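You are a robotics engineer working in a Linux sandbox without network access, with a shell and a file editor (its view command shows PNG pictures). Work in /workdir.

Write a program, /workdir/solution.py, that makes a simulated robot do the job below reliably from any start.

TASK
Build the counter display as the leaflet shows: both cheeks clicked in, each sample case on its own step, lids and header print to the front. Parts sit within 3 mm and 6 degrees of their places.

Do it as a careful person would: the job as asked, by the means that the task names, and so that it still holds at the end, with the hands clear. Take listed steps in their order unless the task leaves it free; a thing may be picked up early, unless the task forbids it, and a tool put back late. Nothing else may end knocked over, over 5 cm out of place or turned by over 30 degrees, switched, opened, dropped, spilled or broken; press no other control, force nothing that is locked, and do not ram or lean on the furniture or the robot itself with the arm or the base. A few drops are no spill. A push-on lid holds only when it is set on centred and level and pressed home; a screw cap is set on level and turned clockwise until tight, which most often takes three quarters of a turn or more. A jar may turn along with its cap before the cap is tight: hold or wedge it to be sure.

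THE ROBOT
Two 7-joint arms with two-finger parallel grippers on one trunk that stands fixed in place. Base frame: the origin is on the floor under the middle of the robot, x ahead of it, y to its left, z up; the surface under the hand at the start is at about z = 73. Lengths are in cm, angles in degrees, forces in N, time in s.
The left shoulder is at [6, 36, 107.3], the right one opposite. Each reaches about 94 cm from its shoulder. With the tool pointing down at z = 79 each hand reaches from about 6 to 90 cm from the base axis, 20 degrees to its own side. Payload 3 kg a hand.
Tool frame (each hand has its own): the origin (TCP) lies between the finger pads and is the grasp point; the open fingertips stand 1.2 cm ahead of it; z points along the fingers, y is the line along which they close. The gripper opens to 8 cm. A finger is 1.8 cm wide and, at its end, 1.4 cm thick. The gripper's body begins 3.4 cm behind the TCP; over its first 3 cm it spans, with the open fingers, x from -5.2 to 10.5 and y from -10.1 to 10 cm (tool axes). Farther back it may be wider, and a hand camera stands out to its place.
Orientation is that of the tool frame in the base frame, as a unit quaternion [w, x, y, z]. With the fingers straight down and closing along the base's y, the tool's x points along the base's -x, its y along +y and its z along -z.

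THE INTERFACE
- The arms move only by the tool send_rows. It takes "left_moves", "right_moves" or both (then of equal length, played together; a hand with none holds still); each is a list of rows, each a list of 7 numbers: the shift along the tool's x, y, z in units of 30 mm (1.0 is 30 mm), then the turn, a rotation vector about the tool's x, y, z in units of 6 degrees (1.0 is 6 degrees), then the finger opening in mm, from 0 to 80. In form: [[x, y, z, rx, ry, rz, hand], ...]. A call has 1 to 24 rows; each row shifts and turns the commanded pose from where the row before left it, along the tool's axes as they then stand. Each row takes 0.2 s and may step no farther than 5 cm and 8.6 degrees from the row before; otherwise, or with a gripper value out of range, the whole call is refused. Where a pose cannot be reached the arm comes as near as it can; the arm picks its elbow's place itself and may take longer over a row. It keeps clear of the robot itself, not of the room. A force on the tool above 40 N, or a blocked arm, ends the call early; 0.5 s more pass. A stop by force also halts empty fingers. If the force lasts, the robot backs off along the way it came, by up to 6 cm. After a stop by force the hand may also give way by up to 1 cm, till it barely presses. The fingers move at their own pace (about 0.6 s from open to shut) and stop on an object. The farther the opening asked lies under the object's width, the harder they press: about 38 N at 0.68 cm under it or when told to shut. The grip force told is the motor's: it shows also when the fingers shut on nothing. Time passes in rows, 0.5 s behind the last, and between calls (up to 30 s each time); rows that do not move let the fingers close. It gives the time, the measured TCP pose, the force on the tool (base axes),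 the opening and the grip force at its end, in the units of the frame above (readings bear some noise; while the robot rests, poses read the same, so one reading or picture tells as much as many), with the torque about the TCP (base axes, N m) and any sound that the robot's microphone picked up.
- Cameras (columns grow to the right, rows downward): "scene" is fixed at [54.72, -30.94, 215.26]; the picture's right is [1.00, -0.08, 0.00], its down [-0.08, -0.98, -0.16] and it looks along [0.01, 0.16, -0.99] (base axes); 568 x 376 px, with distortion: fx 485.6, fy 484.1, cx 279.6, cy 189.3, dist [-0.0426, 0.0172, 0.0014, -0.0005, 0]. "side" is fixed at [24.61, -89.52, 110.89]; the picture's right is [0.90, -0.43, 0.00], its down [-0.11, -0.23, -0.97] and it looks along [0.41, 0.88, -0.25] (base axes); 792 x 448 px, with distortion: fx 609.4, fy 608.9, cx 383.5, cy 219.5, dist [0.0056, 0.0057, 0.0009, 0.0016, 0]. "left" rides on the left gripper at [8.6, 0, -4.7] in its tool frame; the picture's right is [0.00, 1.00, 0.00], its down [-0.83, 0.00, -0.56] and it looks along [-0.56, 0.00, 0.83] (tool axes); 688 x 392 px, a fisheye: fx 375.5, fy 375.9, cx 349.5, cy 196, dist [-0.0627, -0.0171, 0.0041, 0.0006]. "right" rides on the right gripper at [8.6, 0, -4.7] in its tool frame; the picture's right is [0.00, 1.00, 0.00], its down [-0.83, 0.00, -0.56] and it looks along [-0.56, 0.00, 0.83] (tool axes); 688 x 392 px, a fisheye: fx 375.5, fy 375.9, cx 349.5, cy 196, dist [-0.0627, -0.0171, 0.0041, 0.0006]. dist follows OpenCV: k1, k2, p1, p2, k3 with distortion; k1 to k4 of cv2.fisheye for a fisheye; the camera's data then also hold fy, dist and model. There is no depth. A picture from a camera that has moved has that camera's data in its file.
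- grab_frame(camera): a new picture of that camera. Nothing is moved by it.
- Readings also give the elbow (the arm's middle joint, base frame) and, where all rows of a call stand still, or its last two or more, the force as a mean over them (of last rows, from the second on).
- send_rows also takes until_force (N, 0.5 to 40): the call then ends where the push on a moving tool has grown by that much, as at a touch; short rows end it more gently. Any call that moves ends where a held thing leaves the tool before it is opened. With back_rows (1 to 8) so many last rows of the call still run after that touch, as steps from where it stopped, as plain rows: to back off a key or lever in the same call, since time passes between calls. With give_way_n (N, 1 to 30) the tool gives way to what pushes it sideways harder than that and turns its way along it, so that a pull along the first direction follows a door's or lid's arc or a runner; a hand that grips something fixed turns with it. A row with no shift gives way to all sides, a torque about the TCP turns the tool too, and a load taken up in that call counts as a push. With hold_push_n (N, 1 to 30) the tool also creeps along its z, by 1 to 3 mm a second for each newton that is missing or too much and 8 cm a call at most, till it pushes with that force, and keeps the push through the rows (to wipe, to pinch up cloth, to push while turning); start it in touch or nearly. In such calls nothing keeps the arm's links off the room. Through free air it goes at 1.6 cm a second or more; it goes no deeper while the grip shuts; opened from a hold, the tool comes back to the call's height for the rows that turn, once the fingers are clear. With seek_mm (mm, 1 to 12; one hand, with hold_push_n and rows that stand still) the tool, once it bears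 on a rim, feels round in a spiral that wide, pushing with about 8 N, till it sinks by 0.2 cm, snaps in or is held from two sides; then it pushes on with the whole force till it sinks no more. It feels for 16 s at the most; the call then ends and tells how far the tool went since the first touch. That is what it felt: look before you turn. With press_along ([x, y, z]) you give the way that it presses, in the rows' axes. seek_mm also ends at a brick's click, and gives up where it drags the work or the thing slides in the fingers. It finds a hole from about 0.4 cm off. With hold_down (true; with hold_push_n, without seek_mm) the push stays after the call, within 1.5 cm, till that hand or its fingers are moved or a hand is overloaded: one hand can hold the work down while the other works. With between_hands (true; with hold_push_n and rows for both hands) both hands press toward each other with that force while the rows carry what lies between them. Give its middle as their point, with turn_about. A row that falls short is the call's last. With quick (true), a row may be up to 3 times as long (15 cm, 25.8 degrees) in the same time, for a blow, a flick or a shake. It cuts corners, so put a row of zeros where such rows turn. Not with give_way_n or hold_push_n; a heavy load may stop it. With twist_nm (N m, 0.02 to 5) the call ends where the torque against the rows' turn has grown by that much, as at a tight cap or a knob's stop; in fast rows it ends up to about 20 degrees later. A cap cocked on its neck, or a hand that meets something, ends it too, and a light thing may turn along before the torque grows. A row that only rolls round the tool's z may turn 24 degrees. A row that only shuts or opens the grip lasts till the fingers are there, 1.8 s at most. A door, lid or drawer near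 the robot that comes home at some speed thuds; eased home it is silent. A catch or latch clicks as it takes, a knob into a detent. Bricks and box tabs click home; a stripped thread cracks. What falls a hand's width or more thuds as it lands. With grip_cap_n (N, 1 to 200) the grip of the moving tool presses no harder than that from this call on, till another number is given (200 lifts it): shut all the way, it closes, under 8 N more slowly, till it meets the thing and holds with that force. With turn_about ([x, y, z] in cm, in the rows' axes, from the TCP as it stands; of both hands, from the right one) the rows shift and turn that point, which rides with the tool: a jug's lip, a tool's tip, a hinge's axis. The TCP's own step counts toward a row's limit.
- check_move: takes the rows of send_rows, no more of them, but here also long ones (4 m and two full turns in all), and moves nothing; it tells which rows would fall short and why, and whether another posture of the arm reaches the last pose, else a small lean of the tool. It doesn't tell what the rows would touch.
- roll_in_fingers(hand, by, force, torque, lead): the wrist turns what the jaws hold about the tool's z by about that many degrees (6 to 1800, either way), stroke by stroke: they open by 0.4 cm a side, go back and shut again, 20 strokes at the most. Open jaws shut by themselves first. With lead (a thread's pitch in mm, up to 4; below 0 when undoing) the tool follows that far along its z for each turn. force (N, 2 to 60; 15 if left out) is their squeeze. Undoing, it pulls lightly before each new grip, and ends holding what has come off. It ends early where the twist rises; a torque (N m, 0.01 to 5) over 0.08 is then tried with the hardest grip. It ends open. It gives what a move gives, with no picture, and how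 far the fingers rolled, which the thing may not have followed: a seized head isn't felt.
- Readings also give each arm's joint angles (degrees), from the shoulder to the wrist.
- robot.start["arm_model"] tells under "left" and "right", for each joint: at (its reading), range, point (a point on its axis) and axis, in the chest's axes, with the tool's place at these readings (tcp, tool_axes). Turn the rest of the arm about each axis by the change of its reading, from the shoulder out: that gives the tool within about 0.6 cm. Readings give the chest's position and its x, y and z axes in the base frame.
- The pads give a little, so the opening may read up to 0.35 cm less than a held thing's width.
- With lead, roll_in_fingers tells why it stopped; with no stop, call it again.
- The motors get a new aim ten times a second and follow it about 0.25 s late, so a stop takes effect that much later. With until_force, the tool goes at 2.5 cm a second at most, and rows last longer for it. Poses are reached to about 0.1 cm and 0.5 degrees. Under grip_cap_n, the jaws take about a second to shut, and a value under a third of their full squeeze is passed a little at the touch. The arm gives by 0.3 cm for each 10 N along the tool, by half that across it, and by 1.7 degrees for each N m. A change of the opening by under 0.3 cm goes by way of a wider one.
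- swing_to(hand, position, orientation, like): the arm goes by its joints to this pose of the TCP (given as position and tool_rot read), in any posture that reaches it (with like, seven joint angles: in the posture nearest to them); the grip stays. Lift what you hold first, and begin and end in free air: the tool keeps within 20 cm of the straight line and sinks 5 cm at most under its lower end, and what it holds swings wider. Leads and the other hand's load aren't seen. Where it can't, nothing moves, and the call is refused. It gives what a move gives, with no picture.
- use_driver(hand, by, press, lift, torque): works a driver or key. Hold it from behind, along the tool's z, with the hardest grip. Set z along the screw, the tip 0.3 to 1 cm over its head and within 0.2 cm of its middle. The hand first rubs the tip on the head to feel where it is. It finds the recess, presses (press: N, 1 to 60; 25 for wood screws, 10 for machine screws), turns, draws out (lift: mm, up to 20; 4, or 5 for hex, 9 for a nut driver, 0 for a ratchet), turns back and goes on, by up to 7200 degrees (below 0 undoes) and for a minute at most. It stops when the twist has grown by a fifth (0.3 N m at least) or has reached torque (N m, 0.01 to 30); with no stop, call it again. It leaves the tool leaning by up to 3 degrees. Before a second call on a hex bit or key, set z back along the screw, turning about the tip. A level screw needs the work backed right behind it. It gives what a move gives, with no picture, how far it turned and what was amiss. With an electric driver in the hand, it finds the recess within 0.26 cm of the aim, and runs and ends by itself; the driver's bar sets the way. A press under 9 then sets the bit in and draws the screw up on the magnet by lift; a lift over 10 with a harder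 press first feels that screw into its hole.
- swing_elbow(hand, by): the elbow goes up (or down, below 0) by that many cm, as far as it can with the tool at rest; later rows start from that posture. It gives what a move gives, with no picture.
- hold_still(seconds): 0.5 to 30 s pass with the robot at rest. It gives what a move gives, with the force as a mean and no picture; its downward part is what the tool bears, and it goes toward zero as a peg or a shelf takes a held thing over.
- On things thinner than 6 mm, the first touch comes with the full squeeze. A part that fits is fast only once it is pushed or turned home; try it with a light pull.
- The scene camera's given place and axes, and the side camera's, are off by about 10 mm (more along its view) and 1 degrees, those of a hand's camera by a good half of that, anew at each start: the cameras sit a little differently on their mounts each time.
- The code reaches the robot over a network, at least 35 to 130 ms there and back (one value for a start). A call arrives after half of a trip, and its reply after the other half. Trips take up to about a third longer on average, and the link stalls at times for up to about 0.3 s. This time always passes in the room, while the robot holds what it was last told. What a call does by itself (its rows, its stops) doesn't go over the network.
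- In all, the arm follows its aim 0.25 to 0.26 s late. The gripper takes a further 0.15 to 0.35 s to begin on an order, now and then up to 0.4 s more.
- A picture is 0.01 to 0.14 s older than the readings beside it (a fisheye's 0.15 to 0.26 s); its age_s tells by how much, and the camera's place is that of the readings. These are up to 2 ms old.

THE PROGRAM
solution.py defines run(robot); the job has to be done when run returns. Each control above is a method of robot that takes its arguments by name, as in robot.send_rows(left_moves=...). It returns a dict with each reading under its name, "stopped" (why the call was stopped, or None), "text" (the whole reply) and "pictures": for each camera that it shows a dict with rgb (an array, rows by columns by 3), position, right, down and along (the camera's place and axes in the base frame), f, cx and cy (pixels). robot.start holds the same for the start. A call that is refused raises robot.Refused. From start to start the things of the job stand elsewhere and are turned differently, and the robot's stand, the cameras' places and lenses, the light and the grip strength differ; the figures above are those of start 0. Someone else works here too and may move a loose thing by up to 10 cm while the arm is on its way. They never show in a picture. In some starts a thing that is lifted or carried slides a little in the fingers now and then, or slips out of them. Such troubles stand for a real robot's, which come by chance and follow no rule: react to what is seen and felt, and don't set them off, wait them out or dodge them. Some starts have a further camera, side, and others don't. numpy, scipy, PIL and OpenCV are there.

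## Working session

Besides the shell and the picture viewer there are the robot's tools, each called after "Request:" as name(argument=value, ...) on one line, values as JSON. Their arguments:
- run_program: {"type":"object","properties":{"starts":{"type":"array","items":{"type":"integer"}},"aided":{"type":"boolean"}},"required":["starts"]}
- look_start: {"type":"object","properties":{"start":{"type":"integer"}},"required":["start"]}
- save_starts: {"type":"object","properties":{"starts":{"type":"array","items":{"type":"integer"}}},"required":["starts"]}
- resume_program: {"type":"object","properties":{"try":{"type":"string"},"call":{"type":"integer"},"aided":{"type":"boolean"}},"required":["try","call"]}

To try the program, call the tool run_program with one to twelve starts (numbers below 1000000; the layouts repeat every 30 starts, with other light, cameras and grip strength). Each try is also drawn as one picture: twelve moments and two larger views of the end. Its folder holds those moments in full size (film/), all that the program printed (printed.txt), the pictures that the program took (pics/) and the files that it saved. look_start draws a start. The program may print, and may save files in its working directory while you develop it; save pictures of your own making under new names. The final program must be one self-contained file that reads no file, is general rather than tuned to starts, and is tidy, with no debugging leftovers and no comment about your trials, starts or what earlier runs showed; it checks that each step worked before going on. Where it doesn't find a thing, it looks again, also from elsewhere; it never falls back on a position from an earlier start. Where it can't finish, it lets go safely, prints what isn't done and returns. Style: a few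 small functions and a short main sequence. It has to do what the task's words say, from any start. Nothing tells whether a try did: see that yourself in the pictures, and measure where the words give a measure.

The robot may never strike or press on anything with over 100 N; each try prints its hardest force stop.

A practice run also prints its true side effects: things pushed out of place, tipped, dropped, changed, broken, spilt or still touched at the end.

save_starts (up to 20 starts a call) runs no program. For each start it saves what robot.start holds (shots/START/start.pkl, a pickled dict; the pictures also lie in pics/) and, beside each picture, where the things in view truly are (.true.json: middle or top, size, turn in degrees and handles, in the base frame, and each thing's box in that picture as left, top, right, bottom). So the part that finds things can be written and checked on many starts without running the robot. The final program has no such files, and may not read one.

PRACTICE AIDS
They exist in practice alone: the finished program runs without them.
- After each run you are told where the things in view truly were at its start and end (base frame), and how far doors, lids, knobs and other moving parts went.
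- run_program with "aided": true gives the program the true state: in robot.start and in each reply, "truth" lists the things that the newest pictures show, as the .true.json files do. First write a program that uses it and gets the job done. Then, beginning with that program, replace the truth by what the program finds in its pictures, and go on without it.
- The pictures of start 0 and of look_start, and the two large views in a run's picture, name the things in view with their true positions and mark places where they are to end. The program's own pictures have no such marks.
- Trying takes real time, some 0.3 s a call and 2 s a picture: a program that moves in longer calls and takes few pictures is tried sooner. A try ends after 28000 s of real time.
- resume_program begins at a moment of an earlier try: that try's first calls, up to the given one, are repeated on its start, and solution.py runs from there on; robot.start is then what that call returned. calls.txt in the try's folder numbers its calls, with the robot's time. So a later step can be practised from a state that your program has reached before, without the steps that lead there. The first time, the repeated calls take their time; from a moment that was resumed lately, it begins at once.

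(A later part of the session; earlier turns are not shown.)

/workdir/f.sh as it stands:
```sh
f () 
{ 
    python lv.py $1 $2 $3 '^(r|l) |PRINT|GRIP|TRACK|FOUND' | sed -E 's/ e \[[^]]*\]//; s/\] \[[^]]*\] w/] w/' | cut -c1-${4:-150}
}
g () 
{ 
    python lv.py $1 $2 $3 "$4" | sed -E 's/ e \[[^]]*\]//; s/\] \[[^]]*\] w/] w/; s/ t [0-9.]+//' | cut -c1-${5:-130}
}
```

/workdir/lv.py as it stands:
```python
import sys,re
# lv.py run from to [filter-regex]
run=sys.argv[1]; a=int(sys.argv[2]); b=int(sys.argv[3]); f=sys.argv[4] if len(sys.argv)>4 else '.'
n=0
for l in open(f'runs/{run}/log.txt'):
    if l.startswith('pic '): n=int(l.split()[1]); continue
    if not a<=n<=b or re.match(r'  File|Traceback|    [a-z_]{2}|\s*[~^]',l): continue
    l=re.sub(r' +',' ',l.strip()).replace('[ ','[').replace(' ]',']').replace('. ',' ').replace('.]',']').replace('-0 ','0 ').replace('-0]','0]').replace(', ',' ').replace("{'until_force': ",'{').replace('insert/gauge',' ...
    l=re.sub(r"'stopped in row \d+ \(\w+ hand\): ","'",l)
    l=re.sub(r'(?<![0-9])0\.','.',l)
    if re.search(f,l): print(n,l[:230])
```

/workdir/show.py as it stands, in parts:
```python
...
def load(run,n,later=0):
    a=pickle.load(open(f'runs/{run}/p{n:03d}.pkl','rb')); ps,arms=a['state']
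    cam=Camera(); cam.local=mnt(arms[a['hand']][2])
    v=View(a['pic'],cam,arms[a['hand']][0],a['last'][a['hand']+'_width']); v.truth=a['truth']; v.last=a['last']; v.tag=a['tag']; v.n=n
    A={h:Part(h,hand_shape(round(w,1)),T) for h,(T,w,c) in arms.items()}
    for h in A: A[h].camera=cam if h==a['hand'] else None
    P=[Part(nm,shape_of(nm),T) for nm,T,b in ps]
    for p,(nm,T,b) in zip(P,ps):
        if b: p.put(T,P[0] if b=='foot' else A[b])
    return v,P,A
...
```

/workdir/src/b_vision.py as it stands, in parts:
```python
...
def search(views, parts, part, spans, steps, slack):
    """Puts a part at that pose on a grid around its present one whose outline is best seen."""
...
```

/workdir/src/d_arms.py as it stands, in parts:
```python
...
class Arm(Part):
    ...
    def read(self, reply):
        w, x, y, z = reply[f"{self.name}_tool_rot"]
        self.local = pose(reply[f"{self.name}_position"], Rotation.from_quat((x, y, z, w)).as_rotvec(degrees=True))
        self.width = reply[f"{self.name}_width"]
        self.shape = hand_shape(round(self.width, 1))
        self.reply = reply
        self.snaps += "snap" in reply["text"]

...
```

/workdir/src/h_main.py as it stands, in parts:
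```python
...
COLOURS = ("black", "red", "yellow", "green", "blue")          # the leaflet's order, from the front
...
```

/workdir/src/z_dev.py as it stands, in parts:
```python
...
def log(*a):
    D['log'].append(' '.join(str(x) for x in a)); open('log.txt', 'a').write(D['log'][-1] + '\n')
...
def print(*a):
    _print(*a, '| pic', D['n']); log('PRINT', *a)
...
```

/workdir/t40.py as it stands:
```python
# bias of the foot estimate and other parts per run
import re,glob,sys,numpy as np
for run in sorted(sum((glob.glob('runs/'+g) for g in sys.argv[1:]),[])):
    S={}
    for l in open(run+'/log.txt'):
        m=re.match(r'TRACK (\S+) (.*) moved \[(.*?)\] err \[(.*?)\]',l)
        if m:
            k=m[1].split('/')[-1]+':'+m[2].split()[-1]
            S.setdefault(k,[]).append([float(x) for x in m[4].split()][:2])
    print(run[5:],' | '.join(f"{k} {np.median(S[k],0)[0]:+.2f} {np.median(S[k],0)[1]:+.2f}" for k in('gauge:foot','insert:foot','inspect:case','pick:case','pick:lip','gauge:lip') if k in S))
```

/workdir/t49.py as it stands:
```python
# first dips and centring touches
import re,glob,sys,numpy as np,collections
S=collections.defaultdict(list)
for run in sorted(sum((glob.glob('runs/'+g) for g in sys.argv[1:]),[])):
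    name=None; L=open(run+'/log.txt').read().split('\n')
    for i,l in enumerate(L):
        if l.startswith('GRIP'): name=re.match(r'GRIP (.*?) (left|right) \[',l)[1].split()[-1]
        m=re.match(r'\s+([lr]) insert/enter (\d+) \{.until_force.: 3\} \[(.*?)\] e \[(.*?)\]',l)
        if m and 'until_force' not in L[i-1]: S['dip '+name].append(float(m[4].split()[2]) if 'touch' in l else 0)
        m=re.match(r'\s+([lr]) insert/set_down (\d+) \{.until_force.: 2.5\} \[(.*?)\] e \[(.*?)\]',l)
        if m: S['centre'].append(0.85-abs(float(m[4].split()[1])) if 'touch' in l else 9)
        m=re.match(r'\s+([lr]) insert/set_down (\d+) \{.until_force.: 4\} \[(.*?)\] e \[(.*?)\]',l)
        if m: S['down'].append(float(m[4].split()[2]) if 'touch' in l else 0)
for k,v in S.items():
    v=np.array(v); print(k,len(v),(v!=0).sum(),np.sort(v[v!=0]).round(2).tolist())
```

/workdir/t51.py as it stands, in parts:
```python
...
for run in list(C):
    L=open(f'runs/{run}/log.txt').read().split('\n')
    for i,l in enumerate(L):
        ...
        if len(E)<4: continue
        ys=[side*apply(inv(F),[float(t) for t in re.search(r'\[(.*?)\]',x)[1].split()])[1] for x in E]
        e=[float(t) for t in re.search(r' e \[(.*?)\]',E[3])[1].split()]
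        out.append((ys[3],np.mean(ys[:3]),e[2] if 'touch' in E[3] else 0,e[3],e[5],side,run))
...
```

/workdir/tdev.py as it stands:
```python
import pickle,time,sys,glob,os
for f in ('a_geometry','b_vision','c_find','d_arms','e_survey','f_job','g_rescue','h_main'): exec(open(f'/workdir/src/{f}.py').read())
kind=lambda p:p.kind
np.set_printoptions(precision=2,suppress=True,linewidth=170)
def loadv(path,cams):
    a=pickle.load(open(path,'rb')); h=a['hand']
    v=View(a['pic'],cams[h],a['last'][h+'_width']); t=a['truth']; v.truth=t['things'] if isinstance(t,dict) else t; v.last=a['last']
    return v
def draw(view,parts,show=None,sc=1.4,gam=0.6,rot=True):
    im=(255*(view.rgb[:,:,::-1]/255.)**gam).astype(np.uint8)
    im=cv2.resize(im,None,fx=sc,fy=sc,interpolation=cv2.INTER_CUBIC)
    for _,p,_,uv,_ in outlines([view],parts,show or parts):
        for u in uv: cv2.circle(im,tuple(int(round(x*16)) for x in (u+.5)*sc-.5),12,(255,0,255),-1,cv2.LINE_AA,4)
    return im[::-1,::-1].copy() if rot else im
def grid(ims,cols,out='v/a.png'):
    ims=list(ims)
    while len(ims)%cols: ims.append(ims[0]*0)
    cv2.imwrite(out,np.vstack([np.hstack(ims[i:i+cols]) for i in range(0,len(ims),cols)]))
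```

Request:
run_program(starts=[80,67,74,86,87,72,89,84,81,66,77,69], aided=true)

```text
start 80: the program ran to its end; ended at 818 s after 520 calls; force stops 0; side effects: none; picture: runs/023_start80/film.png
truly, at the start (base frame, cm): display lip middle [58.3, 18.0, 76.1], turned -90.0 degrees; display lip middle [62.9, 18.0, 76.1], turned -90.0 degrees; display lip middle [67.5, 18.0, 76.1], turned -90.0 degrees; display lip middle [72.1, 18.0, 76.1], turned -90.0 degrees; display lip middle [76.7, 18.0, 76.1], turned -90.0 degrees; black sample case middle [70.5, -37.5, 78.2], turned -88.0 degrees; red sample case middle [82.7, -37.9, 78.2], turned -92.0 degrees; yellow sample case middle [64.4, -37.2, 78.2], turned -88.0 degrees; green sample case middle [76.6, -37.4, 78.2], turned -92.0 degrees; blue sample case middle [58.3, -37.9, 78.2], turned -88.0 degrees; header card middle [82.1, 18.0, 81.8], turned -90.0 degrees; left cheek middle [71.8, 4.8, 82.0], turned -90.0 degrees; right cheek middle [71.8, -23.8, 82.0], turned -90.0 degrees; stepped display foot middle [72.8, -9.5, 79.1], turned -90.0 degrees; display kit board middle [70.8, -9.5, 74.8], turned -90.0 degrees
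truly, at the end (base frame, cm): display lip middle [78.4, -9.4, 85.9], turned -90.0 degrees; display lip middle [74.4, -9.4, 83.9], turned -90.0 degrees; display lip middle [70.5, -9.3, 81.9], turned -90.0 degrees; display lip middle [66.4, -9.4, 79.9], turned -90.0 degrees; display lip middle [62.4, -9.3, 77.9], turned -90.0 degrees; black sample case middle [64.5, -9.2, 80.0], turned -89.0 degrees; red sample case middle [68.4, -9.5, 82.0], turned -90.0 degrees; yellow sample case middle [72.5, -9.7, 84.0], turned -89.0 degrees; green sample case middle [76.4, -9.3, 86.0], turned -91.0 degrees; blue sample case middle [80.5, -9.4, 88.0], turned -90.0 degrees; header card middle [82.4, -9.4, 91.6], turned -90.0 degrees; left cheek middle [72.5, -2.6, 82.6], turned -90.0 degrees; right cheek middle [72.4, -16.2, 82.6], turned -90.0 degrees; reject base with a missing corner middle [42.0, 61.0, 86.1], turned 98.0 degrees; ribbed case lid middle [27.0, 64.0, 86.4], turned -7.0 degrees; card case middle [27.0, 64.0, 86.1], turned -7.0 degrees
t 815.6 pics 91 cpu 125 | pic 91

start 67: the program ran to its end; ended at 829 s after 512 calls; force stops 0; side effects: none; picture: runs/023_start67/film.png
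truly, at the start (base frame, cm): display lip middle [58.3, 18.0, 76.1], turned -90.0 degrees; display lip middle [62.9, 18.0, 76.1], turned -90.0 degrees; display lip middle [67.5, 18.0, 76.1], turned -90.0 degrees; display lip middle [72.1, 18.0, 76.1], turned -90.0 degrees; display lip middle [76.7, 18.0, 76.1], turned -90.0 degrees; black sample case middle [70.5, -37.5, 78.2], turned -88.0 degrees; red sample case middle [82.7, -37.8, 78.2], turned -92.0 degrees; yellow sample case middle [65.3, -38.8, 78.2], turned 95.0 degrees; green sample case middle [76.6, -37.4, 78.2], turned -92.0 degrees; blue sample case middle [57.7, -36.3, 78.2], turned -76.0 degrees; header card middle [82.1, 18.0, 81.8], turned -90.0 degrees; left cheek middle [71.8, 4.8, 82.0], turned -90.0 degrees; right cheek middle [71.8, -23.8, 82.0], turned -90.0 degrees; stepped display foot middle [72.8, -9.5, 79.1], turned -90.0 degrees; display kit board middle [70.8, -9.5, 74.8], turned -90.0 degrees
truly, at the end (base frame, cm): display lip middle [78.7, -9.1, 85.9], turned -90.0 degrees; display lip middle [74.7, -9.0, 83.9], turned -91.0 degrees; display lip middle [70.7, -9.0, 81.9], turned -91.0 degrees; display lip middle [66.7, -9.1, 79.9], turned -91.0 degrees; display lip middle [62.7, -9.0, 77.9], turned -90.0 degrees; black sample case middle [64.8, -9.0, 80.0], turned -90.0 degrees; red sample case middle [68.8, -9.1, 82.0], turned -91.0 degrees; yellow sample case middle [72.7, -9.0, 84.0], turned -91.0 degrees; green sample case middle [76.6, -8.9, 86.0], turned -91.0 degrees; blue sample case middle [80.9, -9.2, 88.0], turned -90.0 degrees; header card middle [82.7, -9.1, 91.6], turned -91.0 degrees; left cheek middle [72.8, -2.3, 82.6], turned -91.0 degrees; right cheek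 middle [72.6, -15.9, 82.6], turned -91.0 degrees; reject base with a missing corner middle [42.0, 61.0, 86.1], turned 98.0 degrees; ribbed case lid middle [27.0, 64.0, 86.4], turned -7.0 degrees; card case middle [27.0, 64.0, 86.1], turned -7.0 degrees
t 826.2 pics 89 cpu 119 | pic 89

start 74: the program ran to its end; ended at 1421 s after 757 calls; force stops 0; side effects: sample blue on the floor; picture: runs/023_start74/film.png
truly, at the start (base frame, cm): display lip middle [38.3, 18.0, 76.1], turned -90.0 degrees; display lip middle [42.9, 18.0, 76.1], turned -90.0 degrees; display lip middle [47.5, 18.0, 76.1], turned -90.0 degrees; display lip middle [52.1, 18.0, 76.1], turned -90.0 degrees; display lip middle [56.7, 18.0, 76.1], turned -90.0 degrees; black sample case middle [50.5, -37.5, 78.2], turned -88.0 degrees; red sample case middle [62.7, -37.8, 78.2], turned -92.0 degrees; yellow sample case middle [44.4, -37.2, 78.2], turned -88.0 degrees; green sample case middle [56.6, -37.4, 78.2], turned -92.0 degrees; blue sample case middle [38.3, -37.9, 78.2], turned -88.0 degrees; header card middle [62.1, 18.0, 81.8], turned -90.0 degrees; left cheek middle [51.8, 4.8, 82.0], turned -90.0 degrees; right cheek middle [51.8, -23.8, 82.0], turned -90.0 degrees; stepped display foot middle [52.8, -9.5, 79.1], turned -90.0 degrees
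truly, at the end (base frame, cm): display lip middle [58.6, -7.3, 85.9], turned -91.0 degrees; display lip middle [54.6, -7.3, 83.9], turned -91.0 degrees; display lip middle [50.6, -7.2, 81.9], turned -91.0 degrees; display lip middle [46.6, -7.2, 79.9], turned -91.0 degrees; display lip middle [42.6, -7.1, 77.9], turned -91.0 degrees; black sample case middle [44.7, -6.9, 80.0], turned -90.0 degrees; red sample case middle [48.5, -7.4, 82.0], turned -90.0 degrees; yellow sample case middle [43.4, -35.4, 75.4], turned -86.0 degrees; green sample case middle [56.6, -37.4, 78.2], turned -92.0 degrees; blue sample case middle [6.4, -40.1, 1.2], turned -113.0 degrees; header card middle [62.3, 10.6, 81.8], turned -90.0 degrees; left cheek middle [52.7, -0.5, 82.6], turned -91.0 degrees; right cheek middle [52.6, -14.1, 82.6], turned -91.0 degrees; reject base with a missing corner middle [22.0, 61.0, 86.1], turned 98.0 degrees; open cardboard box middle [53.2, 80.7, 93.0], turned 0.0 degrees
the right cheek slipped out of the right hand | pic 24
the yellow case slipped out of the right hand | pic 72
the blue case was not found | pic 79
the blue case was not found | pic 84
the blue case was not found | pic 89
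the blue case was not found | pic 96
the blue case was not found | pic 101
the blue case was not found | pic 106
the blue case was not found | pic 113
the blue case was not found | pic 118
the blue case was not found | pic 123
the blue case was not found | pic 130
the blue case was not found | pic 135
the blue case was not found | pic 140
the blue case was not found | pic 147
the blue case was not found | pic 152
the blue case was not found | pic 157
Stopped: the yellow case could not be put in.  Not in place: yellow case, green case, blue case, header | pic 157
t 1417.4 pics 157 cpu 397 | pic 157

start 86: the program ran to its end; ended at 791 s after 493 calls; force stops 0; side effects: none; picture: runs/023_start86/film.png
truly, at the start (base frame, cm): display lip middle [53.3, 18.0, 76.1], turned -90.0 degrees; display lip middle [57.9, 18.0, 76.1], turned -90.0 degrees; display lip middle [62.5, 18.0, 76.1], turned -90.0 degrees; display lip middle [67.1, 18.0, 76.1], turned -90.0 degrees; display lip middle [71.7, 18.0, 76.1], turned -90.0 degrees; black sample case middle [65.5, -37.5, 78.2], turned -88.0 degrees; red sample case middle [77.7, -37.8, 78.2], turned -92.0 degrees; yellow sample case middle [59.4, -37.2, 78.2], turned -88.0 degrees; green sample case middle [70.0, -40.9, 78.2], turned -94.0 degrees; blue sample case middle [53.3, -37.9, 78.2], turned -88.0 degrees; header card middle [77.1, 18.0, 81.8], turned -90.0 degrees; left cheek middle [66.8, 4.8, 82.0], turned -90.0 degrees; right cheek middle [66.8, -23.8, 82.0], turned -90.0 degrees; stepped display foot middle [67.8, -9.5, 79.1], turned -90.0 degrees; display kit board middle [65.8, -9.5, 74.8], turned -90.0 degrees
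truly, at the end (base frame, cm): display lip middle [73.5, -9.2, 85.9], turned -90.0 degrees; display lip middle [69.6, -9.2, 83.9], turned -90.0 degrees; display lip middle [65.5, -9.2, 81.9], turned -90.0 degrees; display lip middle [61.5, -9.2, 79.9], turned -90.0 degrees; display lip middle [57.5, -9.1, 77.9], turned -91.0 degrees; black sample case middle [59.6, -9.1, 80.0], turned -90.0 degrees; red sample case middle [63.7, -9.0, 82.0], turned -90.0 degrees; yellow sample case middle [67.6, -8.8, 84.0], turned -90.0 degrees; green sample case middle [71.6, -9.2, 86.0], turned -90.0 degrees; blue sample case middle [75.6, -9.4, 88.0], turned -90.0 degrees; header card middle [77.5, -9.2, 91.6], turned -91.0 degrees; left cheek middle [67.6, -2.4, 82.6], turned -91.0 degrees; right cheek middle [67.5, -16.0, 82.6], turned -90.0 degrees
t 787.6 pics 89 cpu 127 | pic 89

start 87: the program ran to its end; ended at 758 s after 495 calls; force stops 0; side effects: none; picture: runs/023_start87/film.png
truly, at the start (base frame, cm): display lip middle [53.3, 18.0, 76.1], turned -90.0 degrees; display lip middle [57.9, 18.0, 76.1], turned -90.0 degrees; display lip middle [62.5, 18.0, 76.1], turned -90.0 degrees; display lip middle [67.1, 18.0, 76.1], turned -90.0 degrees; display lip middle [71.7, 18.0, 76.1], turned -90.0 degrees; black sample case middle [65.5, -37.5, 78.2], turned -88.0 degrees; red sample case middle [77.7, -37.8, 78.2], turned -92.0 degrees; yellow sample case middle [59.4, -37.2, 78.2], turned -88.0 degrees; green sample case middle [71.6, -37.4, 78.2], turned -92.0 degrees; blue sample case middle [53.3, -37.9, 78.2], turned -88.0 degrees; header card middle [77.1, 18.0, 81.8], turned -90.0 degrees; left cheek middle [66.8, 4.8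, 82.0], turned -90.0 degrees; right cheek middle [66.8, -23.8, 82.0], turned -90.0 degrees; stepped display foot middle [67.8, -9.5, 79.1], turned -90.0 degrees; display kit board middle [65.8, -9.5, 74.8], turned -90.0 degrees
truly, at the end (base frame, cm): display lip middle [73.8, -9.3, 85.9], turned -90.0 degrees; display lip middle [69.7, -9.3, 83.9], turned -90.0 degrees; display lip middle [65.7, -9.3, 81.9], turned -90.0 degrees; display lip middle [61.7, -9.3, 79.9], turned -90.0 degrees; display lip middle [57.7, -9.3, 77.9], turned -90.0 degrees; black sample case middle [59.8, -9.3, 80.0], turned -90.0 degrees; red sample case middle [63.6, -9.3, 82.0], turned -90.0 degrees; yellow sample case middle [67.7, -9.2, 84.0], turned -89.0 degrees; green sample case middle [71.5, -9.3, 86.0], turned -90.0 degrees; blue sample case middle [75.9, -9.5, 88.0], turned -90.0 degrees; header card middle [77.7, -9.3, 91.6], turned -90.0 degrees; left cheek middle [67.8, -2.5, 82.6], turned -90.0 degrees; right cheek middle [67.8, -16.1, 82.6], turned -90.0 degrees; reject base with a missing corner middle [37.0, 61.0, 86.1], turned 98.0 degrees; ribbed case lid middle [22.0, 64.0, 86.4], turned -7.0 degrees; card case middle [22.0, 64.0, 86.1], turned -7.0 degrees
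t 755.8 pics 89 cpu 125 | pic 89

start 72: the program ran to its end; ended at 874 s after 546 calls; force stops 0; side effects: none; picture: runs/023_start72/film.png
truly, at the start (base frame, cm): display lip middle [53.3, 18.0, 76.1], turned -90.0 degrees; display lip middle [57.9, 18.0, 76.1], turned -90.0 degrees; display lip middle [62.5, 18.0, 76.1], turned -90.0 degrees; display lip middle [67.1, 18.0, 76.1], turned -90.0 degrees; display lip middle [71.7, 18.0, 76.1], turned -90.0 degrees; black sample case middle [65.5, -37.5, 78.2], turned -88.0 degrees; red sample case middle [77.7, -37.8, 78.2], turned -92.0 degrees; yellow sample case middle [59.4, -37.2, 78.2], turned -88.0 degrees; green sample case middle [71.6, -37.4, 78.2], turned -92.0 degrees; blue sample case middle [53.3, -37.9, 78.2], turned -88.0 degrees; header card middle [77.1, 18.0, 81.8], turned -90.0 degrees; left cheek middle [66.8, 4.8, 82.0], turned -90.0 degrees; right cheek middle [66.8, -23.8, 82.0], turned -90.0 degrees; stepped display foot middle [67.8, -9.5, 79.1], turned -90.0 degrees; display kit board middle [65.8, -9.5, 74.8], turned -90.0 degrees
truly, at the end (base frame, cm): display lip middle [73.6, -9.4, 85.9], turned -90.0 degrees; display lip middle [69.6, -9.3, 83.9], turned -90.0 degrees; display lip middle [65.6, -9.3, 81.9], turned -90.0 degrees; display lip middle [61.6, -9.3, 79.9], turned -90.0 degrees; display lip middle [57.6, -9.3, 77.9], turned -90.0 degrees; black sample case middle [59.6, -9.2, 80.0], turned -89.0 degrees; red sample case middle [63.7, -9.5, 82.0], turned -90.0 degrees; yellow sample case middle [67.5, -9.5, 84.0], turned -90.0 degrees; green sample case middle [71.7, -9.3, 86.0], turned -90.0 degrees; blue sample case middle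 [75.6, -9.6, 88.0], turned -89.0 degrees; header card middle [77.6, -9.3, 91.6], turned -90.0 degrees; left cheek middle [67.6, -2.5, 82.6], turned -90.0 degrees; right cheek middle [67.6, -16.1, 82.6], turned -90.0 degrees; reject base with a missing corner middle [37.0, 61.0, 86.1], turned 98.0 degrees; ribbed case lid middle [22.0, 64.0, 86.4], turned -7.0 degrees; card case middle [22.0, 64.0, 86.1], turned -7.0 degrees
t 871.1 pics 95 cpu 149 | pic 95

start 89: the program ran to its end; ended at 962 s after 538 calls; force stops 0; side effects: none; picture: runs/023_start89/film.png
truly, at the start (base frame, cm): display lip middle [53.3, 28.0, 76.1], turned -90.0 degrees; display lip middle [57.9, 28.0, 76.1], turned -90.0 degrees; display lip middle [62.5, 28.0, 76.1], turned -90.0 degrees; display lip middle [67.1, 28.0, 76.1], turned -90.0 degrees; display lip middle [71.7, 28.0, 76.1], turned -90.0 degrees; black sample case middle [65.5, -27.5, 78.2], turned -88.0 degrees; red sample case middle [77.7, -27.8, 78.2], turned -92.0 degrees; yellow sample case middle [59.4, -27.2, 78.2], turned -88.0 degrees; green sample case middle [72.5, -31.0, 78.2], turned 92.0 degrees; blue sample case middle [53.9, -29.1, 78.2], turned -89.0 degrees; header card middle [77.1, 28.0, 81.8], turned -90.0 degrees; left cheek middle [66.8, 14.8, 82.0], turned -90.0 degrees; right cheek middle [66.8, -13.8, 82.0], turned -90.0 degrees; stepped display foot middle [67.8, 0.5, 79.1], turned -90.0 degrees; display kit board middle [65.8, 0.5, 74.8], turned -90.0 degrees
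truly, at the end (base frame, cm): display lip middle [69.4, 0.7, 83.9], turned -90.0 degrees; display lip middle [65.3, 0.6, 81.9], turned -90.0 degrees; display lip middle [61.3, 0.6, 79.9], turned -90.0 degrees; display lip middle [57.4, 0.7, 77.9], turned -90.0 degrees; display lip middle [74.3, 36.0, 74.6], turned -90.0 degrees; black sample case middle [65.5, -27.5, 78.2], turned -88.0 degrees; red sample case middle [77.7, -27.8, 78.2], turned -92.0 degrees; yellow sample case middle [59.4, -27.2, 78.2], turned -88.0 degrees; green sample case middle [72.5, -31.0, 78.2], turned 92.0 degrees; blue sample case middle [53.9, -29.1, 78.2], turned -89.0 degrees; header card middle [77.1, 20.7, 81.8], turned -90.0 degrees; left cheek middle [67.4, 7.4, 82.6], turned -90.0 degrees; right cheek middle [67.4, -6.2, 82.6], turned -90.0 degrees
the white lip cannot be made out in the fingers | pic 36
the white lip cannot be made out in the fingers | pic 39
no hand can take the white lip to its place | pic 67
no hand can take the white lip to its place | pic 68
no hand can take the white lip to its place | pic 76
no hand can take the white lip to its place | pic 77
the right hand does not reach far enough | pic 86
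the right hand does not reach far enough | pic 88
the white lip slipped out of the left hand | pic 88
no hand can take the white lip to its place | pic 96
Stopped: the white lip could not be put in.  Not in place: white lip, black case, red case, yellow case, green case, blue case, header | pic 96
t 961.0 pics 96 cpu 210 | pic 96

start 84: the program ran to its end; ended at 813 s after 536 calls; force stops 0; side effects: none; picture: runs/023_start84/film.png
truly, at the start (base frame, cm): display lip middle [48.3, 23.0, 76.1], turned -90.0 degrees; display lip middle [52.9, 23.0, 76.1], turned -90.0 degrees; display lip middle [57.5, 23.0, 76.1], turned -90.0 degrees; display lip middle [62.1, 23.0, 76.1], turned -90.0 degrees; display lip middle [66.7, 23.0, 76.1], turned -90.0 degrees; black sample case middle [60.5, -32.5, 78.2], turned -88.0 degrees; red sample case middle [72.7, -32.8, 78.2], turned -92.0 degrees; yellow sample case middle [55.5, -31.7, 78.2], turned -87.0 degrees; green sample case middle [66.6, -32.4, 78.2], turned -92.0 degrees; blue sample case middle [48.3, -32.9, 78.2], turned -88.0 degrees; header card middle [72.1, 23.0, 81.8], turned -90.0 degrees; left cheek middle [61.8, 9.8, 82.0], turned -90.0 degrees; right cheek middle [61.8, -18.8, 82.0], turned -90.0 degrees; stepped display foot middle [62.8, -4.5, 79.1], turned -90.0 degrees; display kit board middle [60.8, -4.5, 74.8], turned -90.0 degrees
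truly, at the end (base frame, cm): display lip middle [68.6, -4.4, 85.9], turned -90.0 degrees; display lip middle [64.6, -4.4, 83.9], turned -90.0 degrees; display lip middle [60.6, -4.4, 81.9], turned -90.0 degrees; display lip middle [56.6, -4.5, 79.9], turned -90.0 degrees; display lip middle [52.6, -4.4, 77.9], turned -90.0 degrees; black sample case middle [54.7, -4.4, 80.0], turned -90.0 degrees; red sample case middle [58.6, -4.4, 82.0], turned -89.0 degrees; yellow sample case middle [62.6, -4.2, 84.0], turned -90.0 degrees; green sample case middle [66.5, -4.3, 86.0], turned -89.0 degrees; blue sample case middle [70.6, -4.5, 88.0], turned -89.0 degrees; header card middle [72.6, -4.4, 91.6], turned -90.0 degrees; left cheek middle [62.6, 2.4, 82.6], turned -90.0 degrees; right cheek middle [62.7, -11.2, 82.6], turned -90.0 degrees; reject base with a missing corner middle [32.0, 66.0, 86.1], turned 98.0 degrees
t 809.9 pics 93 cpu 134 | pic 93

start 81: the program ran to its end; ended at 743 s after 476 calls; force stops 0; side effects: none; picture: runs/023_start81/film.png
truly, at the start (base frame, cm): display lip middle [58.3, 23.0, 76.1], turned -90.0 degrees; display lip middle [62.9, 23.0, 76.1], turned -90.0 degrees; display lip middle [67.5, 23.0, 76.1], turned -90.0 degrees; display lip middle [72.1, 23.0, 76.1], turned -90.0 degrees; display lip middle [76.7, 23.0, 76.1], turned -90.0 degrees; black sample case middle [70.5, -32.5, 78.2], turned -88.0 degrees; red sample case middle [82.7, -32.8, 78.2], turned -92.0 degrees; yellow sample case middle [64.4, -32.2, 78.2], turned -88.0 degrees; green sample case middle [76.6, -32.4, 78.2], turned -92.0 degrees; blue sample case middle [58.3, -32.9, 78.2], turned -88.0 degrees; header card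 middle [82.1, 23.0, 81.8], turned -90.0 degrees; left cheek middle [71.8, 9.8, 82.0], turned -90.0 degrees; right cheek middle [71.8, -18.8, 82.0], turned -90.0 degrees; stepped display foot middle [72.8, -4.5, 79.1], turned -90.0 degrees; display kit board middle [70.8, -4.5, 74.8], turned -90.0 degrees
truly, at the end (base frame, cm): display lip middle [78.8, -4.3, 85.9], turned -90.0 degrees; display lip middle [74.8, -4.3, 83.9], turned -90.0 degrees; display lip middle [70.8, -4.2, 81.9], turned -90.0 degrees; display lip middle [66.8, -4.2, 79.9], turned -90.0 degrees; display lip middle [62.8, -4.3, 77.9], turned -90.0 degrees; black sample case middle [64.9, -4.3, 80.0], turned -91.0 degrees; red sample case middle [68.9, -4.2, 82.0], turned -90.0 degrees; yellow sample case middle [73.0, -4.3, 84.0], turned -90.0 degrees; green sample case middle [76.9, -4.2, 86.0], turned -90.0 degrees; blue sample case middle [80.7, -4.5, 88.0], turned -89.0 degrees; header card middle [82.8, -4.3, 91.6], turned -90.0 degrees; left cheek middle [72.9, 2.5, 82.6], turned -90.0 degrees; right cheek middle [72.9, -11.1, 82.6], turned -90.0 degrees; reject base with a missing corner middle [42.0, 66.0, 86.1], turned 98.0 degrees; ribbed case lid middle [27.0, 69.0, 86.4], turned -7.0 degrees; card case middle [27.0, 69.0, 86.1], turned -7.0 degrees
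t 740.1 pics 85 cpu 123 | pic 85

start 66: the program ran to its end; ended at 841 s after 522 calls; force stops 0; side effects: none; picture: runs/023_start66/film.png
truly, at the start (base frame, cm): display lip middle [58.3, 23.0, 76.1], turned -90.0 degrees; display lip middle [62.9, 23.0, 76.1], turned -90.0 degrees; display lip middle [67.5, 23.0, 76.1], turned -90.0 degrees; display lip middle [72.1, 23.0, 76.1], turned -90.0 degrees; display lip middle [76.7, 23.0, 76.1], turned -90.0 degrees; black sample case middle [70.5, -32.5, 78.2], turned -88.0 degrees; red sample case middle [82.7, -32.9, 78.2], turned -92.0 degrees; yellow sample case middle [64.4, -32.2, 78.2], turned -88.0 degrees; green sample case middle [76.6, -32.4, 78.2], turned -92.0 degrees; blue sample case middle [58.3, -32.9, 78.2], turned -88.0 degrees; header card middle [82.1, 23.0, 81.8], turned -90.0 degrees; left cheek middle [71.8, 9.8, 82.0], turned -90.0 degrees; right cheek middle [71.8, -18.8, 82.0], turned -90.0 degrees; stepped display foot middle [72.8, -4.5, 79.1], turned -90.0 degrees; display kit board middle [70.8, -4.5, 74.8], turned -90.0 degrees
truly, at the end (base frame, cm): display lip middle [78.9, -4.3, 85.9], turned -90.0 degrees; display lip middle [74.9, -4.3, 83.9], turned -90.0 degrees; display lip middle [70.9, -4.3, 81.9], turned -90.0 degrees; display lip middle [66.9, -4.4, 79.9], turned -90.0 degrees; display lip middle [62.9, -4.4, 77.9], turned -90.0 degrees; black sample case middle [65.0, -4.4, 80.0], turned -90.0 degrees; red sample case middle [69.0, -4.3, 82.0], turned -91.0 degrees; yellow sample case middle [72.9, -4.2, 84.0], turned -90.0 degrees; green sample case middle [76.9, -4.4, 86.0], turned -91.0 degrees; blue sample case middle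 [80.8, -4.2, 88.0], turned -89.0 degrees; header card middle [82.9, -4.2, 91.6], turned -90.0 degrees; left cheek middle [72.9, 2.5, 82.6], turned -90.0 degrees; right cheek middle [72.9, -11.1, 82.6], turned -90.0 degrees; reject base with a missing corner middle [42.0, 66.0, 86.1], turned 98.0 degrees; ribbed case lid middle [27.0, 69.0, 86.4], turned -7.0 degrees; card case middle [27.0, 69.0, 86.1], turned -7.0 degrees
t 838.4 pics 91 cpu 127 | pic 91

start 77: the program ran to its end; ended at 781 s after 501 calls; force stops 0; side effects: none; picture: runs/023_start77/film.png
truly, at the start (base frame, cm): display lip middle [48.3, 28.0, 76.1], turned -90.0 degrees; display lip middle [52.9, 28.0, 76.1], turned -90.0 degrees; display lip middle [57.5, 28.0, 76.1], turned -90.0 degrees; display lip middle [62.1, 28.0, 76.1], turned -90.0 degrees; display lip middle [66.7, 28.0, 76.1], turned -90.0 degrees; black sample case middle [60.5, -27.5, 78.2], turned -88.0 degrees; red sample case middle [72.7, -27.9, 78.2], turned -92.0 degrees; yellow sample case middle [55.4, -28.4, 78.2], turned 90.0 degrees; green sample case middle [66.6, -27.4, 78.2], turned -92.0 degrees; blue sample case middle [48.3, -27.9, 78.2], turned -88.0 degrees; header card middle [72.1, 28.0, 81.8], turned -90.0 degrees; left cheek middle [61.8, 14.8, 82.0], turned -90.0 degrees; right cheek middle [61.8, -13.8, 82.0], turned -90.0 degrees; stepped display foot middle [62.8, 0.5, 79.1], turned -90.0 degrees; display kit board middle [60.8, 0.5, 74.8], turned -90.0 degrees
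truly, at the end (base frame, cm): display lip middle [68.6, 0.7, 85.9], turned -90.0 degrees; display lip middle [64.6, 0.6, 83.9], turned -90.0 degrees; display lip middle [60.6, 0.6, 81.9], turned -90.0 degrees; display lip middle [56.5, 0.7, 79.9], turned -90.0 degrees; display lip middle [52.5, 0.6, 77.9], turned -90.0 degrees; black sample case middle [54.6, 0.6, 80.0], turned -90.0 degrees; red sample case middle [58.6, 0.5, 82.0], turned -90.0 degrees; yellow sample case middle [62.7, 0.7, 84.0], turned -90.0 degrees; green sample case middle [66.8, 0.6, 86.0], turned -90.0 degrees; blue sample case middle [70.5, 0.7, 88.0], turned -90.0 degrees; header card middle [72.6, 0.7, 91.6], turned -90.0 degrees; left cheek middle [62.6, 7.4, 82.6], turned -90.0 degrees; right cheek middle [62.6, -6.2, 82.6], turned -90.0 degrees; reject base with a missing corner middle [32.0, 71.0, 86.1], turned 98.0 degrees
t 777.6 pics 89 cpu 126 | pic 89

start 69: the program ran to its end; ended at 817 s after 519 calls; force stops 0; side effects: none; picture: runs/023_start69/film.png
truly, at the start (base frame, cm): display lip middle [48.3, 28.0, 76.1], turned -90.0 degrees; display lip middle [52.9, 28.0, 76.1], turned -90.0 degrees; display lip middle [57.5, 28.0, 76.1], turned -90.0 degrees; display lip middle [62.1, 28.0, 76.1], turned -90.0 degrees; display lip middle [66.7, 28.0, 76.1], turned -90.0 degrees; black sample case middle [60.5, -27.5, 78.2], turned -88.0 degrees; red sample case middle [72.7, -27.8, 78.2], turned -92.0 degrees; yellow sample case middle [54.4, -27.2, 78.2], turned -88.0 degrees; green sample case middle [66.1, -26.0, 78.2], turned 81.0 degrees; blue sample case middle [48.3, -27.9, 78.2], turned -88.0 degrees; header card middle [72.1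, 28.0, 81.8], turned -90.0 degrees; left cheek middle [61.8, 14.8, 82.0], turned -90.0 degrees; right cheek middle [61.8, -13.8, 82.0], turned -90.0 degrees; stepped display foot middle [62.8, 0.5, 79.1], turned -90.0 degrees; display kit board middle [60.8, 0.5, 74.8], turned -90.0 degrees; leaflet middle [91.5, 6.6, 86.3], turned -87.0 degrees
truly, at the end (base frame, cm): display lip middle [68.6, 0.6, 85.9], turned -90.0 degrees; display lip middle [64.6, 0.6, 83.9], turned -90.0 degrees; display lip middle [60.6, 0.7, 81.9], turned -90.0 degrees; display lip middle [56.6, 0.6, 79.9], turned -90.0 degrees; display lip middle [52.6, 0.7, 77.9], turned -90.0 degrees; black sample case middle [54.7, 0.8, 80.0], turned -90.0 degrees; red sample case middle [58.6, 0.5, 82.0], turned -90.0 degrees; yellow sample case middle [62.6, 0.5, 84.0], turned -90.0 degrees; green sample case middle [66.5, 0.6, 86.0], turned -90.0 degrees; blue sample case middle [70.5, 0.7, 88.0], turned -91.0 degrees; header card middle [72.6, 0.6, 91.6], turned -90.0 degrees; left cheek middle [62.7, 7.4, 82.6], turned -90.0 degrees; right cheek middle [62.6, -6.2, 82.6], turned -90.0 degrees; reject base with a missing corner middle [32.0, 71.0, 86.1], turned 98.0 degrees
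t 813.1 pics 91 cpu 127 | pic 91
```

```bash
cd /workdir; python vd.py '023*'; python t49.py '023*'; python t40.py '023*' | cut -c1-150; . ./f.sh; g 023_start80 66 86 'set_down|TRACK.*case|PRINT|GRIP' 120 | tail -62
```

```text
023_start66 foot [72.9, -4.3] -90 lips 5 dz 0.0 | bla 0.10,-0.02  red 0.10,0.05  yel 0.00,0.12  gre -0.00,-0.11  blu -0.10,0.06
023_start67 foot [72.7, -9.1] -91 lips 5 dz 0.0 | bla 0.10,-0.00  red 0.10,-0.07  yel -0.00,0.06  gre -0.10,0.20  blu 0.20,-0.07
023_start69 foot [62.6, 0.6] -90 lips 5 dz 0.0 | bla 0.10,0.13  red 0.00,-0.15  yel 0.00,-0.12  gre -0.10,-0.00  blu -0.10,0.12
023_start72 foot [67.6, -9.3] -90 lips 5 dz 0.0 | bla -0.00,0.09  red 0.10,-0.19  yel -0.10,-0.18  gre 0.10,0.04  blu 0.00,-0.24
023_start74 foot [52.6, -7.3] -91 lips 5 dz 0.0 | bla 0.10,0.25  red -0.10,-0.20  yel -8.83,-28.26 z-8.6 YAW5 TILT90!!  gre 0.39,-30.09 z-7.8!!  blu -53.77,-33.45 z-86.8 YAW-22 TILT90!!  hea -0.53,17.98 z-9.8!!
023_start77 foot [62.6, 0.6] -90 lips 5 dz 0.0 | bla -0.00,-0.02  red -0.00,-0.13  yel 0.10,0.06  gre 0.20,-0.05  blu -0.10,0.05
023_start80 foot [72.5, -9.4] -90 lips 5 dz 0.0 | bla -0.00,0.13  red -0.10,-0.15  yel 0.00,-0.32!!  gre -0.10,0.10  blu 0.00,0.02
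023_start81 foot [72.9, -4.3] -90 lips 5 dz 0.0 | bla 0.00,-0.05  red -0.00,0.06  yel 0.10,-0.03  gre -0.00,0.08  blu -0.20,-0.21!!
023_start84 foot [62.6, -4.4] -90 lips 5 dz 0.0 | bla 0.10,0.03  red 0.00,0.02  yel 0.00,0.21  gre -0.10,0.10  blu -0.00,-0.11
023_start86 foot [67.6, -9.2] -91 lips 5 dz 0.0 | bla -0.00,0.03  red 0.10,0.17  yel -0.00,0.40!!  gre -0.00,0.03  blu 0.00,-0.13
023_start87 foot [67.8, -9.3] -90 lips 5 dz 0.0 | bla 0.00,-0.00  red -0.20,-0.00  yel -0.10,0.10  gre -0.30,-0.00!!  blu 0.10,-0.20
023_start89 foot [67.5, 0.6] -90 lips 4 dz 0.0 | bla 6.05,-28.14 z-1.8!!  red 14.25,-28.42 z-3.8!!  yel -8.05,-27.85 z-5.8!!  gre 1.05,-31.63 z-7.8 YAW-178!!  blu -21.55,-29.76 z-9.8!!  hea -0.43,20.08 z-9.8!!
dip cheek 30 4 [0.41, 0.45, 0.49, 0.58]
dip lip 62 0 []
down 72 14 [0.02, 0.26, 1.22, 1.22, 1.24, 1.25, 1.26, 1.27, 1.27, 1.28, 1.29, 1.3, 1.38, 1.42]
dip header 10 0 []
023_start66 gauge:foot -0.02 -0.03 | insert:foot +0.00 -0.03 | inspect:case -0.04 +0.00 | pick:case -0.09 +0.01 | pick:lip -0.01 -0.02 | gauge:lip -0.
023_start67 gauge:foot -0.01 +0.02 | insert:foot +0.00 +0.02 | inspect:case -0.06 -0.03 | pick:case +0.02 +0.00 | pick:lip +0.01 -0.01 | gauge:lip +0.
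023_start69 gauge:foot +0.00 -0.03 | insert:foot +0.01 -0.01 | inspect:case -0.03 -0.03 | pick:case +0.02 +0.01 | pick:lip -0.01 -0.02 | gauge:lip +0.
023_start72 gauge:foot -0.04 -0.04 | insert:foot -0.01 -0.05 | inspect:case -0.01 -0.01 | pick:case +0.02 +0.02 | pick:lip +0.01 -0.02 | gauge:lip -0.
023_start74 gauge:foot -0.03 -0.01 | insert:foot +0.01 -0.01 | inspect:case +0.00 -0.05 | pick:case -0.02 -0.03 | pick:lip -0.01 +0.00 | gauge:lip +0.
023_start77 gauge:foot -0.03 -0.02 | insert:foot +0.03 -0.03 | inspect:case -0.06 -0.04 | pick:case -0.01 +0.03 | pick:lip -0.01 -0.02 | gauge:lip +0.
023_start80 gauge:foot -0.03 +0.00 | insert:foot -0.07 -0.04 | inspect:case -0.07 +0.00 | pick:case +0.00 +0.03 | pick:lip +0.00 -0.02 | gauge:lip -0.
023_start81 gauge:foot -0.01 +0.04 | insert:foot -0.05 +0.05 | inspect:case -0.07 -0.04 | pick:case +0.01 +0.02 | pick:lip -0.01 +0.02 | gauge:lip +0.
023_start84 gauge:foot -0.01 -0.01 | insert:foot +0.02 -0.02 | inspect:case -0.03 +0.03 | pick:case +0.03 +0.01 | pick:lip -0.01 -0.01 | gauge:lip -0.
023_start86 gauge:foot -0.05 -0.01 | insert:foot -0.05 +0.02 | inspect:case -0.08 -0.07 | pick:case -0.03 +0.01 | pick:lip -0.03 -0.01 | gauge:lip +0.
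023_start87 gauge:foot -0.01 -0.01 | insert:foot -0.05 -0.03 | inspect:case -0.02 +0.00 | pick:case +0.02 +0.04 | pick:lip -0.01 -0.01 | gauge:lip -0.
023_start89 gauge:foot +0.01 +0.01 | pick:lip +0.00 -0.03 | gauge:lip +0.00 -0.04
66 TRACK gauge red case moved [0 .02 .06 -.12 0 -.01] err [.02 .03 .04 -.5 0] sup .77
66 r insert/set_down 2 [68.27 -9.37 90.4] F [.3 -.1 -.1] w 2.47
66 r insert/set_down 17 {4} [68.21 -9.39 85.46] F [.1 .2 -.7] w 2.47
66 r insert/set_down 4 [68.23 -9.44 85.48] F [-.1 -.5 .2] w 3.25
66 r insert/set_down 4 [68.23 -9.44 85.48] F [.7 .4 .7] w 2.43
66 r insert/set_down 1 [68.22 -9.43 85.76] F [-.2 -.1 -.3] w 2.43
66 r insert/set_down 1 [68.47 -9.46 85.63] F [.1 .6 -.1] w 2.43
66 r insert/set_down 1 [68.45 -9.44 85.63] F [.2 -.4 -1.0] w 2.43
68 TRACK inspect red case moved [0 -.12 0 0 0 -.26] err [.05 0 0 -.67 0] sup .64
69 TRACK read_face yellow case moved [0 .05 .01 0 .38 -.39] err [.04 .04 .01 -.26 0] sup .73
69 GRIP yellow case right [0 0 5.7] tips 4.50 lean 0 cpu .2
70 TRACK pick yellow case moved [-.12 0 0 0 -.01 .05] err [-.07 .03 .01 -.21 0] sup .44
71 r insert/set_down 2 [72.28 -9.35 92.51] F [-.6 -.7 .1] w 2.46
71 r insert/set_down 17 {4} [72.28 -9.39 87.44] F [-.8 -.6 -.7] w 2.46
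71 r insert/set_down 4 [72.28 -9.4 87.42] F [-.1 .8 .6] w 3.28
71 r insert/set_down 4 [72.28 -9.4 87.42] F [.8 .1 -.3] w 2.46
71 r insert/set_down 1 [72.29 -9.41 87.74] F [-.1 .9 -.6] w 2.46
71 r insert/set_down 1 [72.47 -9.41 87.59] F [.4 .3 -.8] w 2.46
73 TRACK inspect yellow case moved [-.06 -.23 0 0 0 -.53] err [-.11 .05 0 -1.74 0] sup .43
74 TRACK read_face green case moved [-.01 .08 0 0 .11 -1.21] err [-.02 .07 0 -1.22 0] sup .72
74 GRIP green case right [0 0 5.7] tips 4.50 lean 0 cpu .1
75 TRACK pick green case moved [.04 0 0 0 -.01 .46] err [.02 .07 0 -.77 0] sup .43
76 r insert/set_down 2 [76.25 -9.39 94.55] F [-.9 1.1 -.5] w 2.47
76 r insert/set_down 17 {4} [76.25 -9.4 89.42] F [-.6 .1 -1.3] w 2.47
76 r insert/set_down 4 [76.26 -9.4 89.44] F [-.5 -.6 -.9] w 3.28
76 r insert/set_down 4 [76.26 -9.4 89.44] F [.2 .2 .3] w 2.45
76 r insert/set_down 1 [76.26 -9.42 89.74] F [.4 -1.0 -1.0] w 2.45
76 r insert/set_down 1 [76.36 -9.44 89.65] F [.5 -.3 .2] w 2.45
78 TRACK inspect green case moved [-.06 .11 0 0 0 -1.17] err [-.04 -.03 0 -.33 0] sup .61
79 TRACK read_face blue case moved [.18 -.08 .01 0 .62 -.22] err [.03 -.01 0 -.4 0] sup .80
79 GRIP blue case right [0 0 5.7] tips 4.50 lean 0 cpu .1
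80 TRACK pick blue case moved [-.02 0 0 0 .03 -.17] err [.02 -.02 0 -.58 0] sup .61
81 r insert/set_down 2 [80.12 -9.55 96.43] F [-.2 .2 .0] w 2.48
81 r insert/set_down 17 {4} [80.15 -9.56 92.7] F [.6 -.6 -.9] w 2.48 ['touch']
83 TRACK gauge blue case moved [0 .06 .04 .01 0 -.01] err [-.03 0 .07 -.34 0] sup .83
83 r insert/set_down 2 [80.2 -9.6 96.25] F [-.4 .4 -.1] w 2.48
83 r insert/set_down 17 {4} [80.24 -9.61 91.34] F [-.1 -.7 -.6] w 2.48
83 r insert/set_down 4 [80.24 -9.61 91.35] F [.7 -.5 .0] w 3.25
83 r insert/set_down 4 [80.24 -9.61 91.35] F [.2 .4 -.1] w 2.49
83 r insert/set_down 1 [80.22 -9.61 91.67] F [-.2 -1.2 -.7] w 2.49
83 r insert/set_down 1 [80.45 -9.61 91.55] F [.1 -.2 -.9] w 2.49
83 r insert/set_down 1 [80.45 -9.65 91.43] F [-.7 -.1 -.5] w 2.49
85 TRACK inspect blue case moved [.02 0 0 0 0 -.5] err [-.07 .03 0 -.97 0] sup .58
86 GRIP header left [0 5.4 12.72] tips 11.40 lean 65 cpu .1
```

```bash
cd /workdir; cat > t52.py <<'E'
# true case position after release vs the hand's last pose
from show import *
import re
R=[]
for run in [r[5:] for g in sys.argv[1:] for r in sorted(glob.glob('runs/'+g))]:
    L=open(f'runs/{run}/log.txt').read().split('\n')
    for i,l in enumerate(L):
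        m=re.match(r'TRACK inspect (\w+) case moved \[(.*?)\]',l)
        if not m: continue
        n=int([x for x in L[:i] if x.startswith('pic ')][-1].split()[1]); T=pickle.load(open(f'runs/{run}/p{n:03d}.pkl','rb'))['truth']
        t=[t for t in T if m[1]+' sample' in t['name']]; f=[t for t in T if 'foot' in t['name']]
        g=[x for x in L[:i] if x.startswith('GRIP')][-1]; h=[x for x in L[:i] if 'set_down' in x][-1]
        if not t or not f: continue
        P=np.array([float(x) for x in re.search(r'\[(.*?)\]',h)[1].split()]); e=np.array([float(x) for x in re.search(r' e \[(.*?)\]',h)[1].split()])
        G=np.array([float(x) for x in re.search(r'\[(.*?)\]',g)[1].split()]); k=COLOURS.index(m[1])
        d=np.array(t[0]['centre'])-P+(0,G[1],0)
        R.append((*d[:2],P[2]-t[0]['centre'][2],*e[3:],t[0]['tilt'],P[0]-f[0]['centre'][0]-(4*k-8),P[1]-G[1]-f[0]['centre'][1]))
        if norm(d[:2])>.2: print(run,n,m[1],np.array(R[-1]),g.split('tips')[1])
R=np.array(R); print(len(R),R.mean(0),R.std(0)); print(np.corrcoef(R[:,:6].T)[:2])
E
python t52.py '023*'; python t52.py '022*' '020*' '013*' | tail -12
```

```text
023_start66 64 red [ 0.1   0.2   3.6   0.08  0.32  0.12  0.    0.   -0.2 ]  4.50 lean 0 cpu 0.2
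023_start66 76 green [-0.02 -0.33  3.45 -0.16 -0.   -0.38  0.    0.02 -0.07]  4.50 lean 0 cpu 0.1
023_start66 83 blue [ 0.02 -0.28  3.76  0.41 -0.23 -0.09  0.   -0.12 -0.12]  4.50 lean 20 cpu 0.1
023_start67 78 green [-0.06  0.23  3.49 -0.08 -0.16 -0.23  0.   -0.04 -0.03]  4.50 lean 0 cpu 0.1
023_start67 83 blue [ 0.25 -0.07  3.65  0.04 -0.06 -0.09  0.   -0.05 -0.03]  4.50 lean 5 cpu 0.1
023_start69 66 red [-0.01 -0.2   3.55 -0.01 -0.16  0.07  0.    0.01  0.  ]  4.50 lean 0 cpu 0.2
023_start72 63 black [-0.02  0.2   3.59  0.03  0.32 -0.03  0.    0.02  0.1 ]  4.50 lean 0 cpu 0.2
023_start72 80 green [ 0.21  0.04  3.66  0.08  0.    0.02  0.   -0.11 -0.04]  4.50 lean 0 cpu 0.1
023_start72 89 blue [ 0.01 -0.2   3.68 -0.11  0.    0.1   0.   -0.01 -0.1 ]  4.50 lean 0 cpu 0.1
023_start74 65 black [ 0.08  0.2   3.65 -0.07  0.24  0.15  0.    0.02  0.2 ]  4.50 lean 0 cpu 0.2
023_start77 78 green [ 0.22  0.06  3.59 -0.   -0.    0.04  0.   -0.02 -0.06]  4.50 lean 0 cpu 0.1
023_start80 61 black [ 0.01  0.2   3.56  0.16  0.08  0.32  0.   -0.01  0.  ]  4.50 lean 0 cpu 0.2
023_start80 73 yellow [ 0.03 -0.29  3.59 -0.16  0.16  0.39  0.   -0.03 -0.01]  4.50 lean 0 cpu 0.2
023_start81 69 yellow [ 0.2  -0.13  3.63 -0.08 -0.16  0.14  0.   -0.1   0.13]  4.50 lean 0 cpu 0.2
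023_start84 76 green [-0.02 -0.26  3.49  0.    0.08 -0.23  0.    0.02 -0.04]  4.50 lean 0 cpu 0.1
023_start84 85 blue [ 0.02  0.22  3.69  0.15 -0.08 -0.03  0.   -0.02 -0.02]  4.50 lean 0 cpu 0.1
023_start86 64 red [ 0.13  0.25  3.65 -0.15 -0.08 -0.05  0.   -0.03 -0.05]  4.50 lean 0 cpu 0.2
023_start86 69 yellow [ 0.09  0.23  3.51  0.08 -0.24  0.39  0.   -0.09  0.07]  4.50 lean 0 cpu 0.2
023_start86 83 blue [ 0.01 -0.24  3.76  0.02  0.16  0.07  0.   -0.01  0.04]  4.50 lean 0 cpu 0.1
023_start87 83 blue [ 0.21 -0.23  3.68 -0.08  0.32  0.44  0.   -0.11  0.03]  4.50 lean 0 cpu 0.1
58 [ 0.02 -0.01  3.64 -0.03  0.    0.03  0.   -0.03 -0.  ] [0.08 0.15 0.13 0.17 0.17 0.2  0.   0.06 0.09]
[[ 1.    0.03 -0.09  0.22 -0.13  0.07]
 [ 0.03  1.   -0.09  0.13  0.03 -0.03]]
013_start27 68 red [ 0.02 -0.31  3.45  0.14 -0.01 -0.02  0.   -0.02  0.11]  4.50 lean 0 cpu 0.1
013_start27 87 green [-0.32 -0.03  3.48  0.08  0.16  0.04  0.    0.02  0.13]  4.50 lean 0 cpu 0.1
013_start27 94 blue [-0.09  0.23  3.41 -0.16 -0.24 -0.15  0.   -0.01 -0.03]  4.50 lean 0 cpu 0.1
013_start29 73 black [-0.02 -0.37  3.51 -0.32 -0.16 -0.41  0.   -0.18  0.17]  4.50 lean 0 cpu 0.1
013_start29 80 red [ 0.22 -0.03  3.6   0.18 -0.16 -0.17  0.   -0.12 -0.07]  6.35 lean 0 cpu 0.2
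013_start29 95 blue [ 0.17  0.31  3.5  -0.17  0.    0.09  0.   -0.27  0.19]  4.50 lean 0 cpu 0.1
013_start6 61 black [ 0.11  0.24  3.47 -0.16  0.08  0.31  0.   -0.01 -0.04]  4.50 lean 0 cpu 0.1
013_start6 66 red [ 0.05  0.2   3.43 -0.32  0.32 -0.11  0.   -0.05  0.  ]  4.50 lean 0 cpu 0.1
013_start6 82 green [ 0.15 -0.27  3.64  0.08 -0.03 -0.09  0.   -0.05  0.37]  6.35 lean 10 cpu 0.4
151 [ 0.02 -0.01  3.55 -0.02  0.    0.02  0.   -0.05  0.02] [0.1  0.16 0.14 0.12 0.18 0.18 0.   0.08 0.17]
[[ 1.    0.    0.2  -0.09 -0.21 -0.07]
 [ 0.    1.    0.07 -0.07  0.08  0.15]]
```

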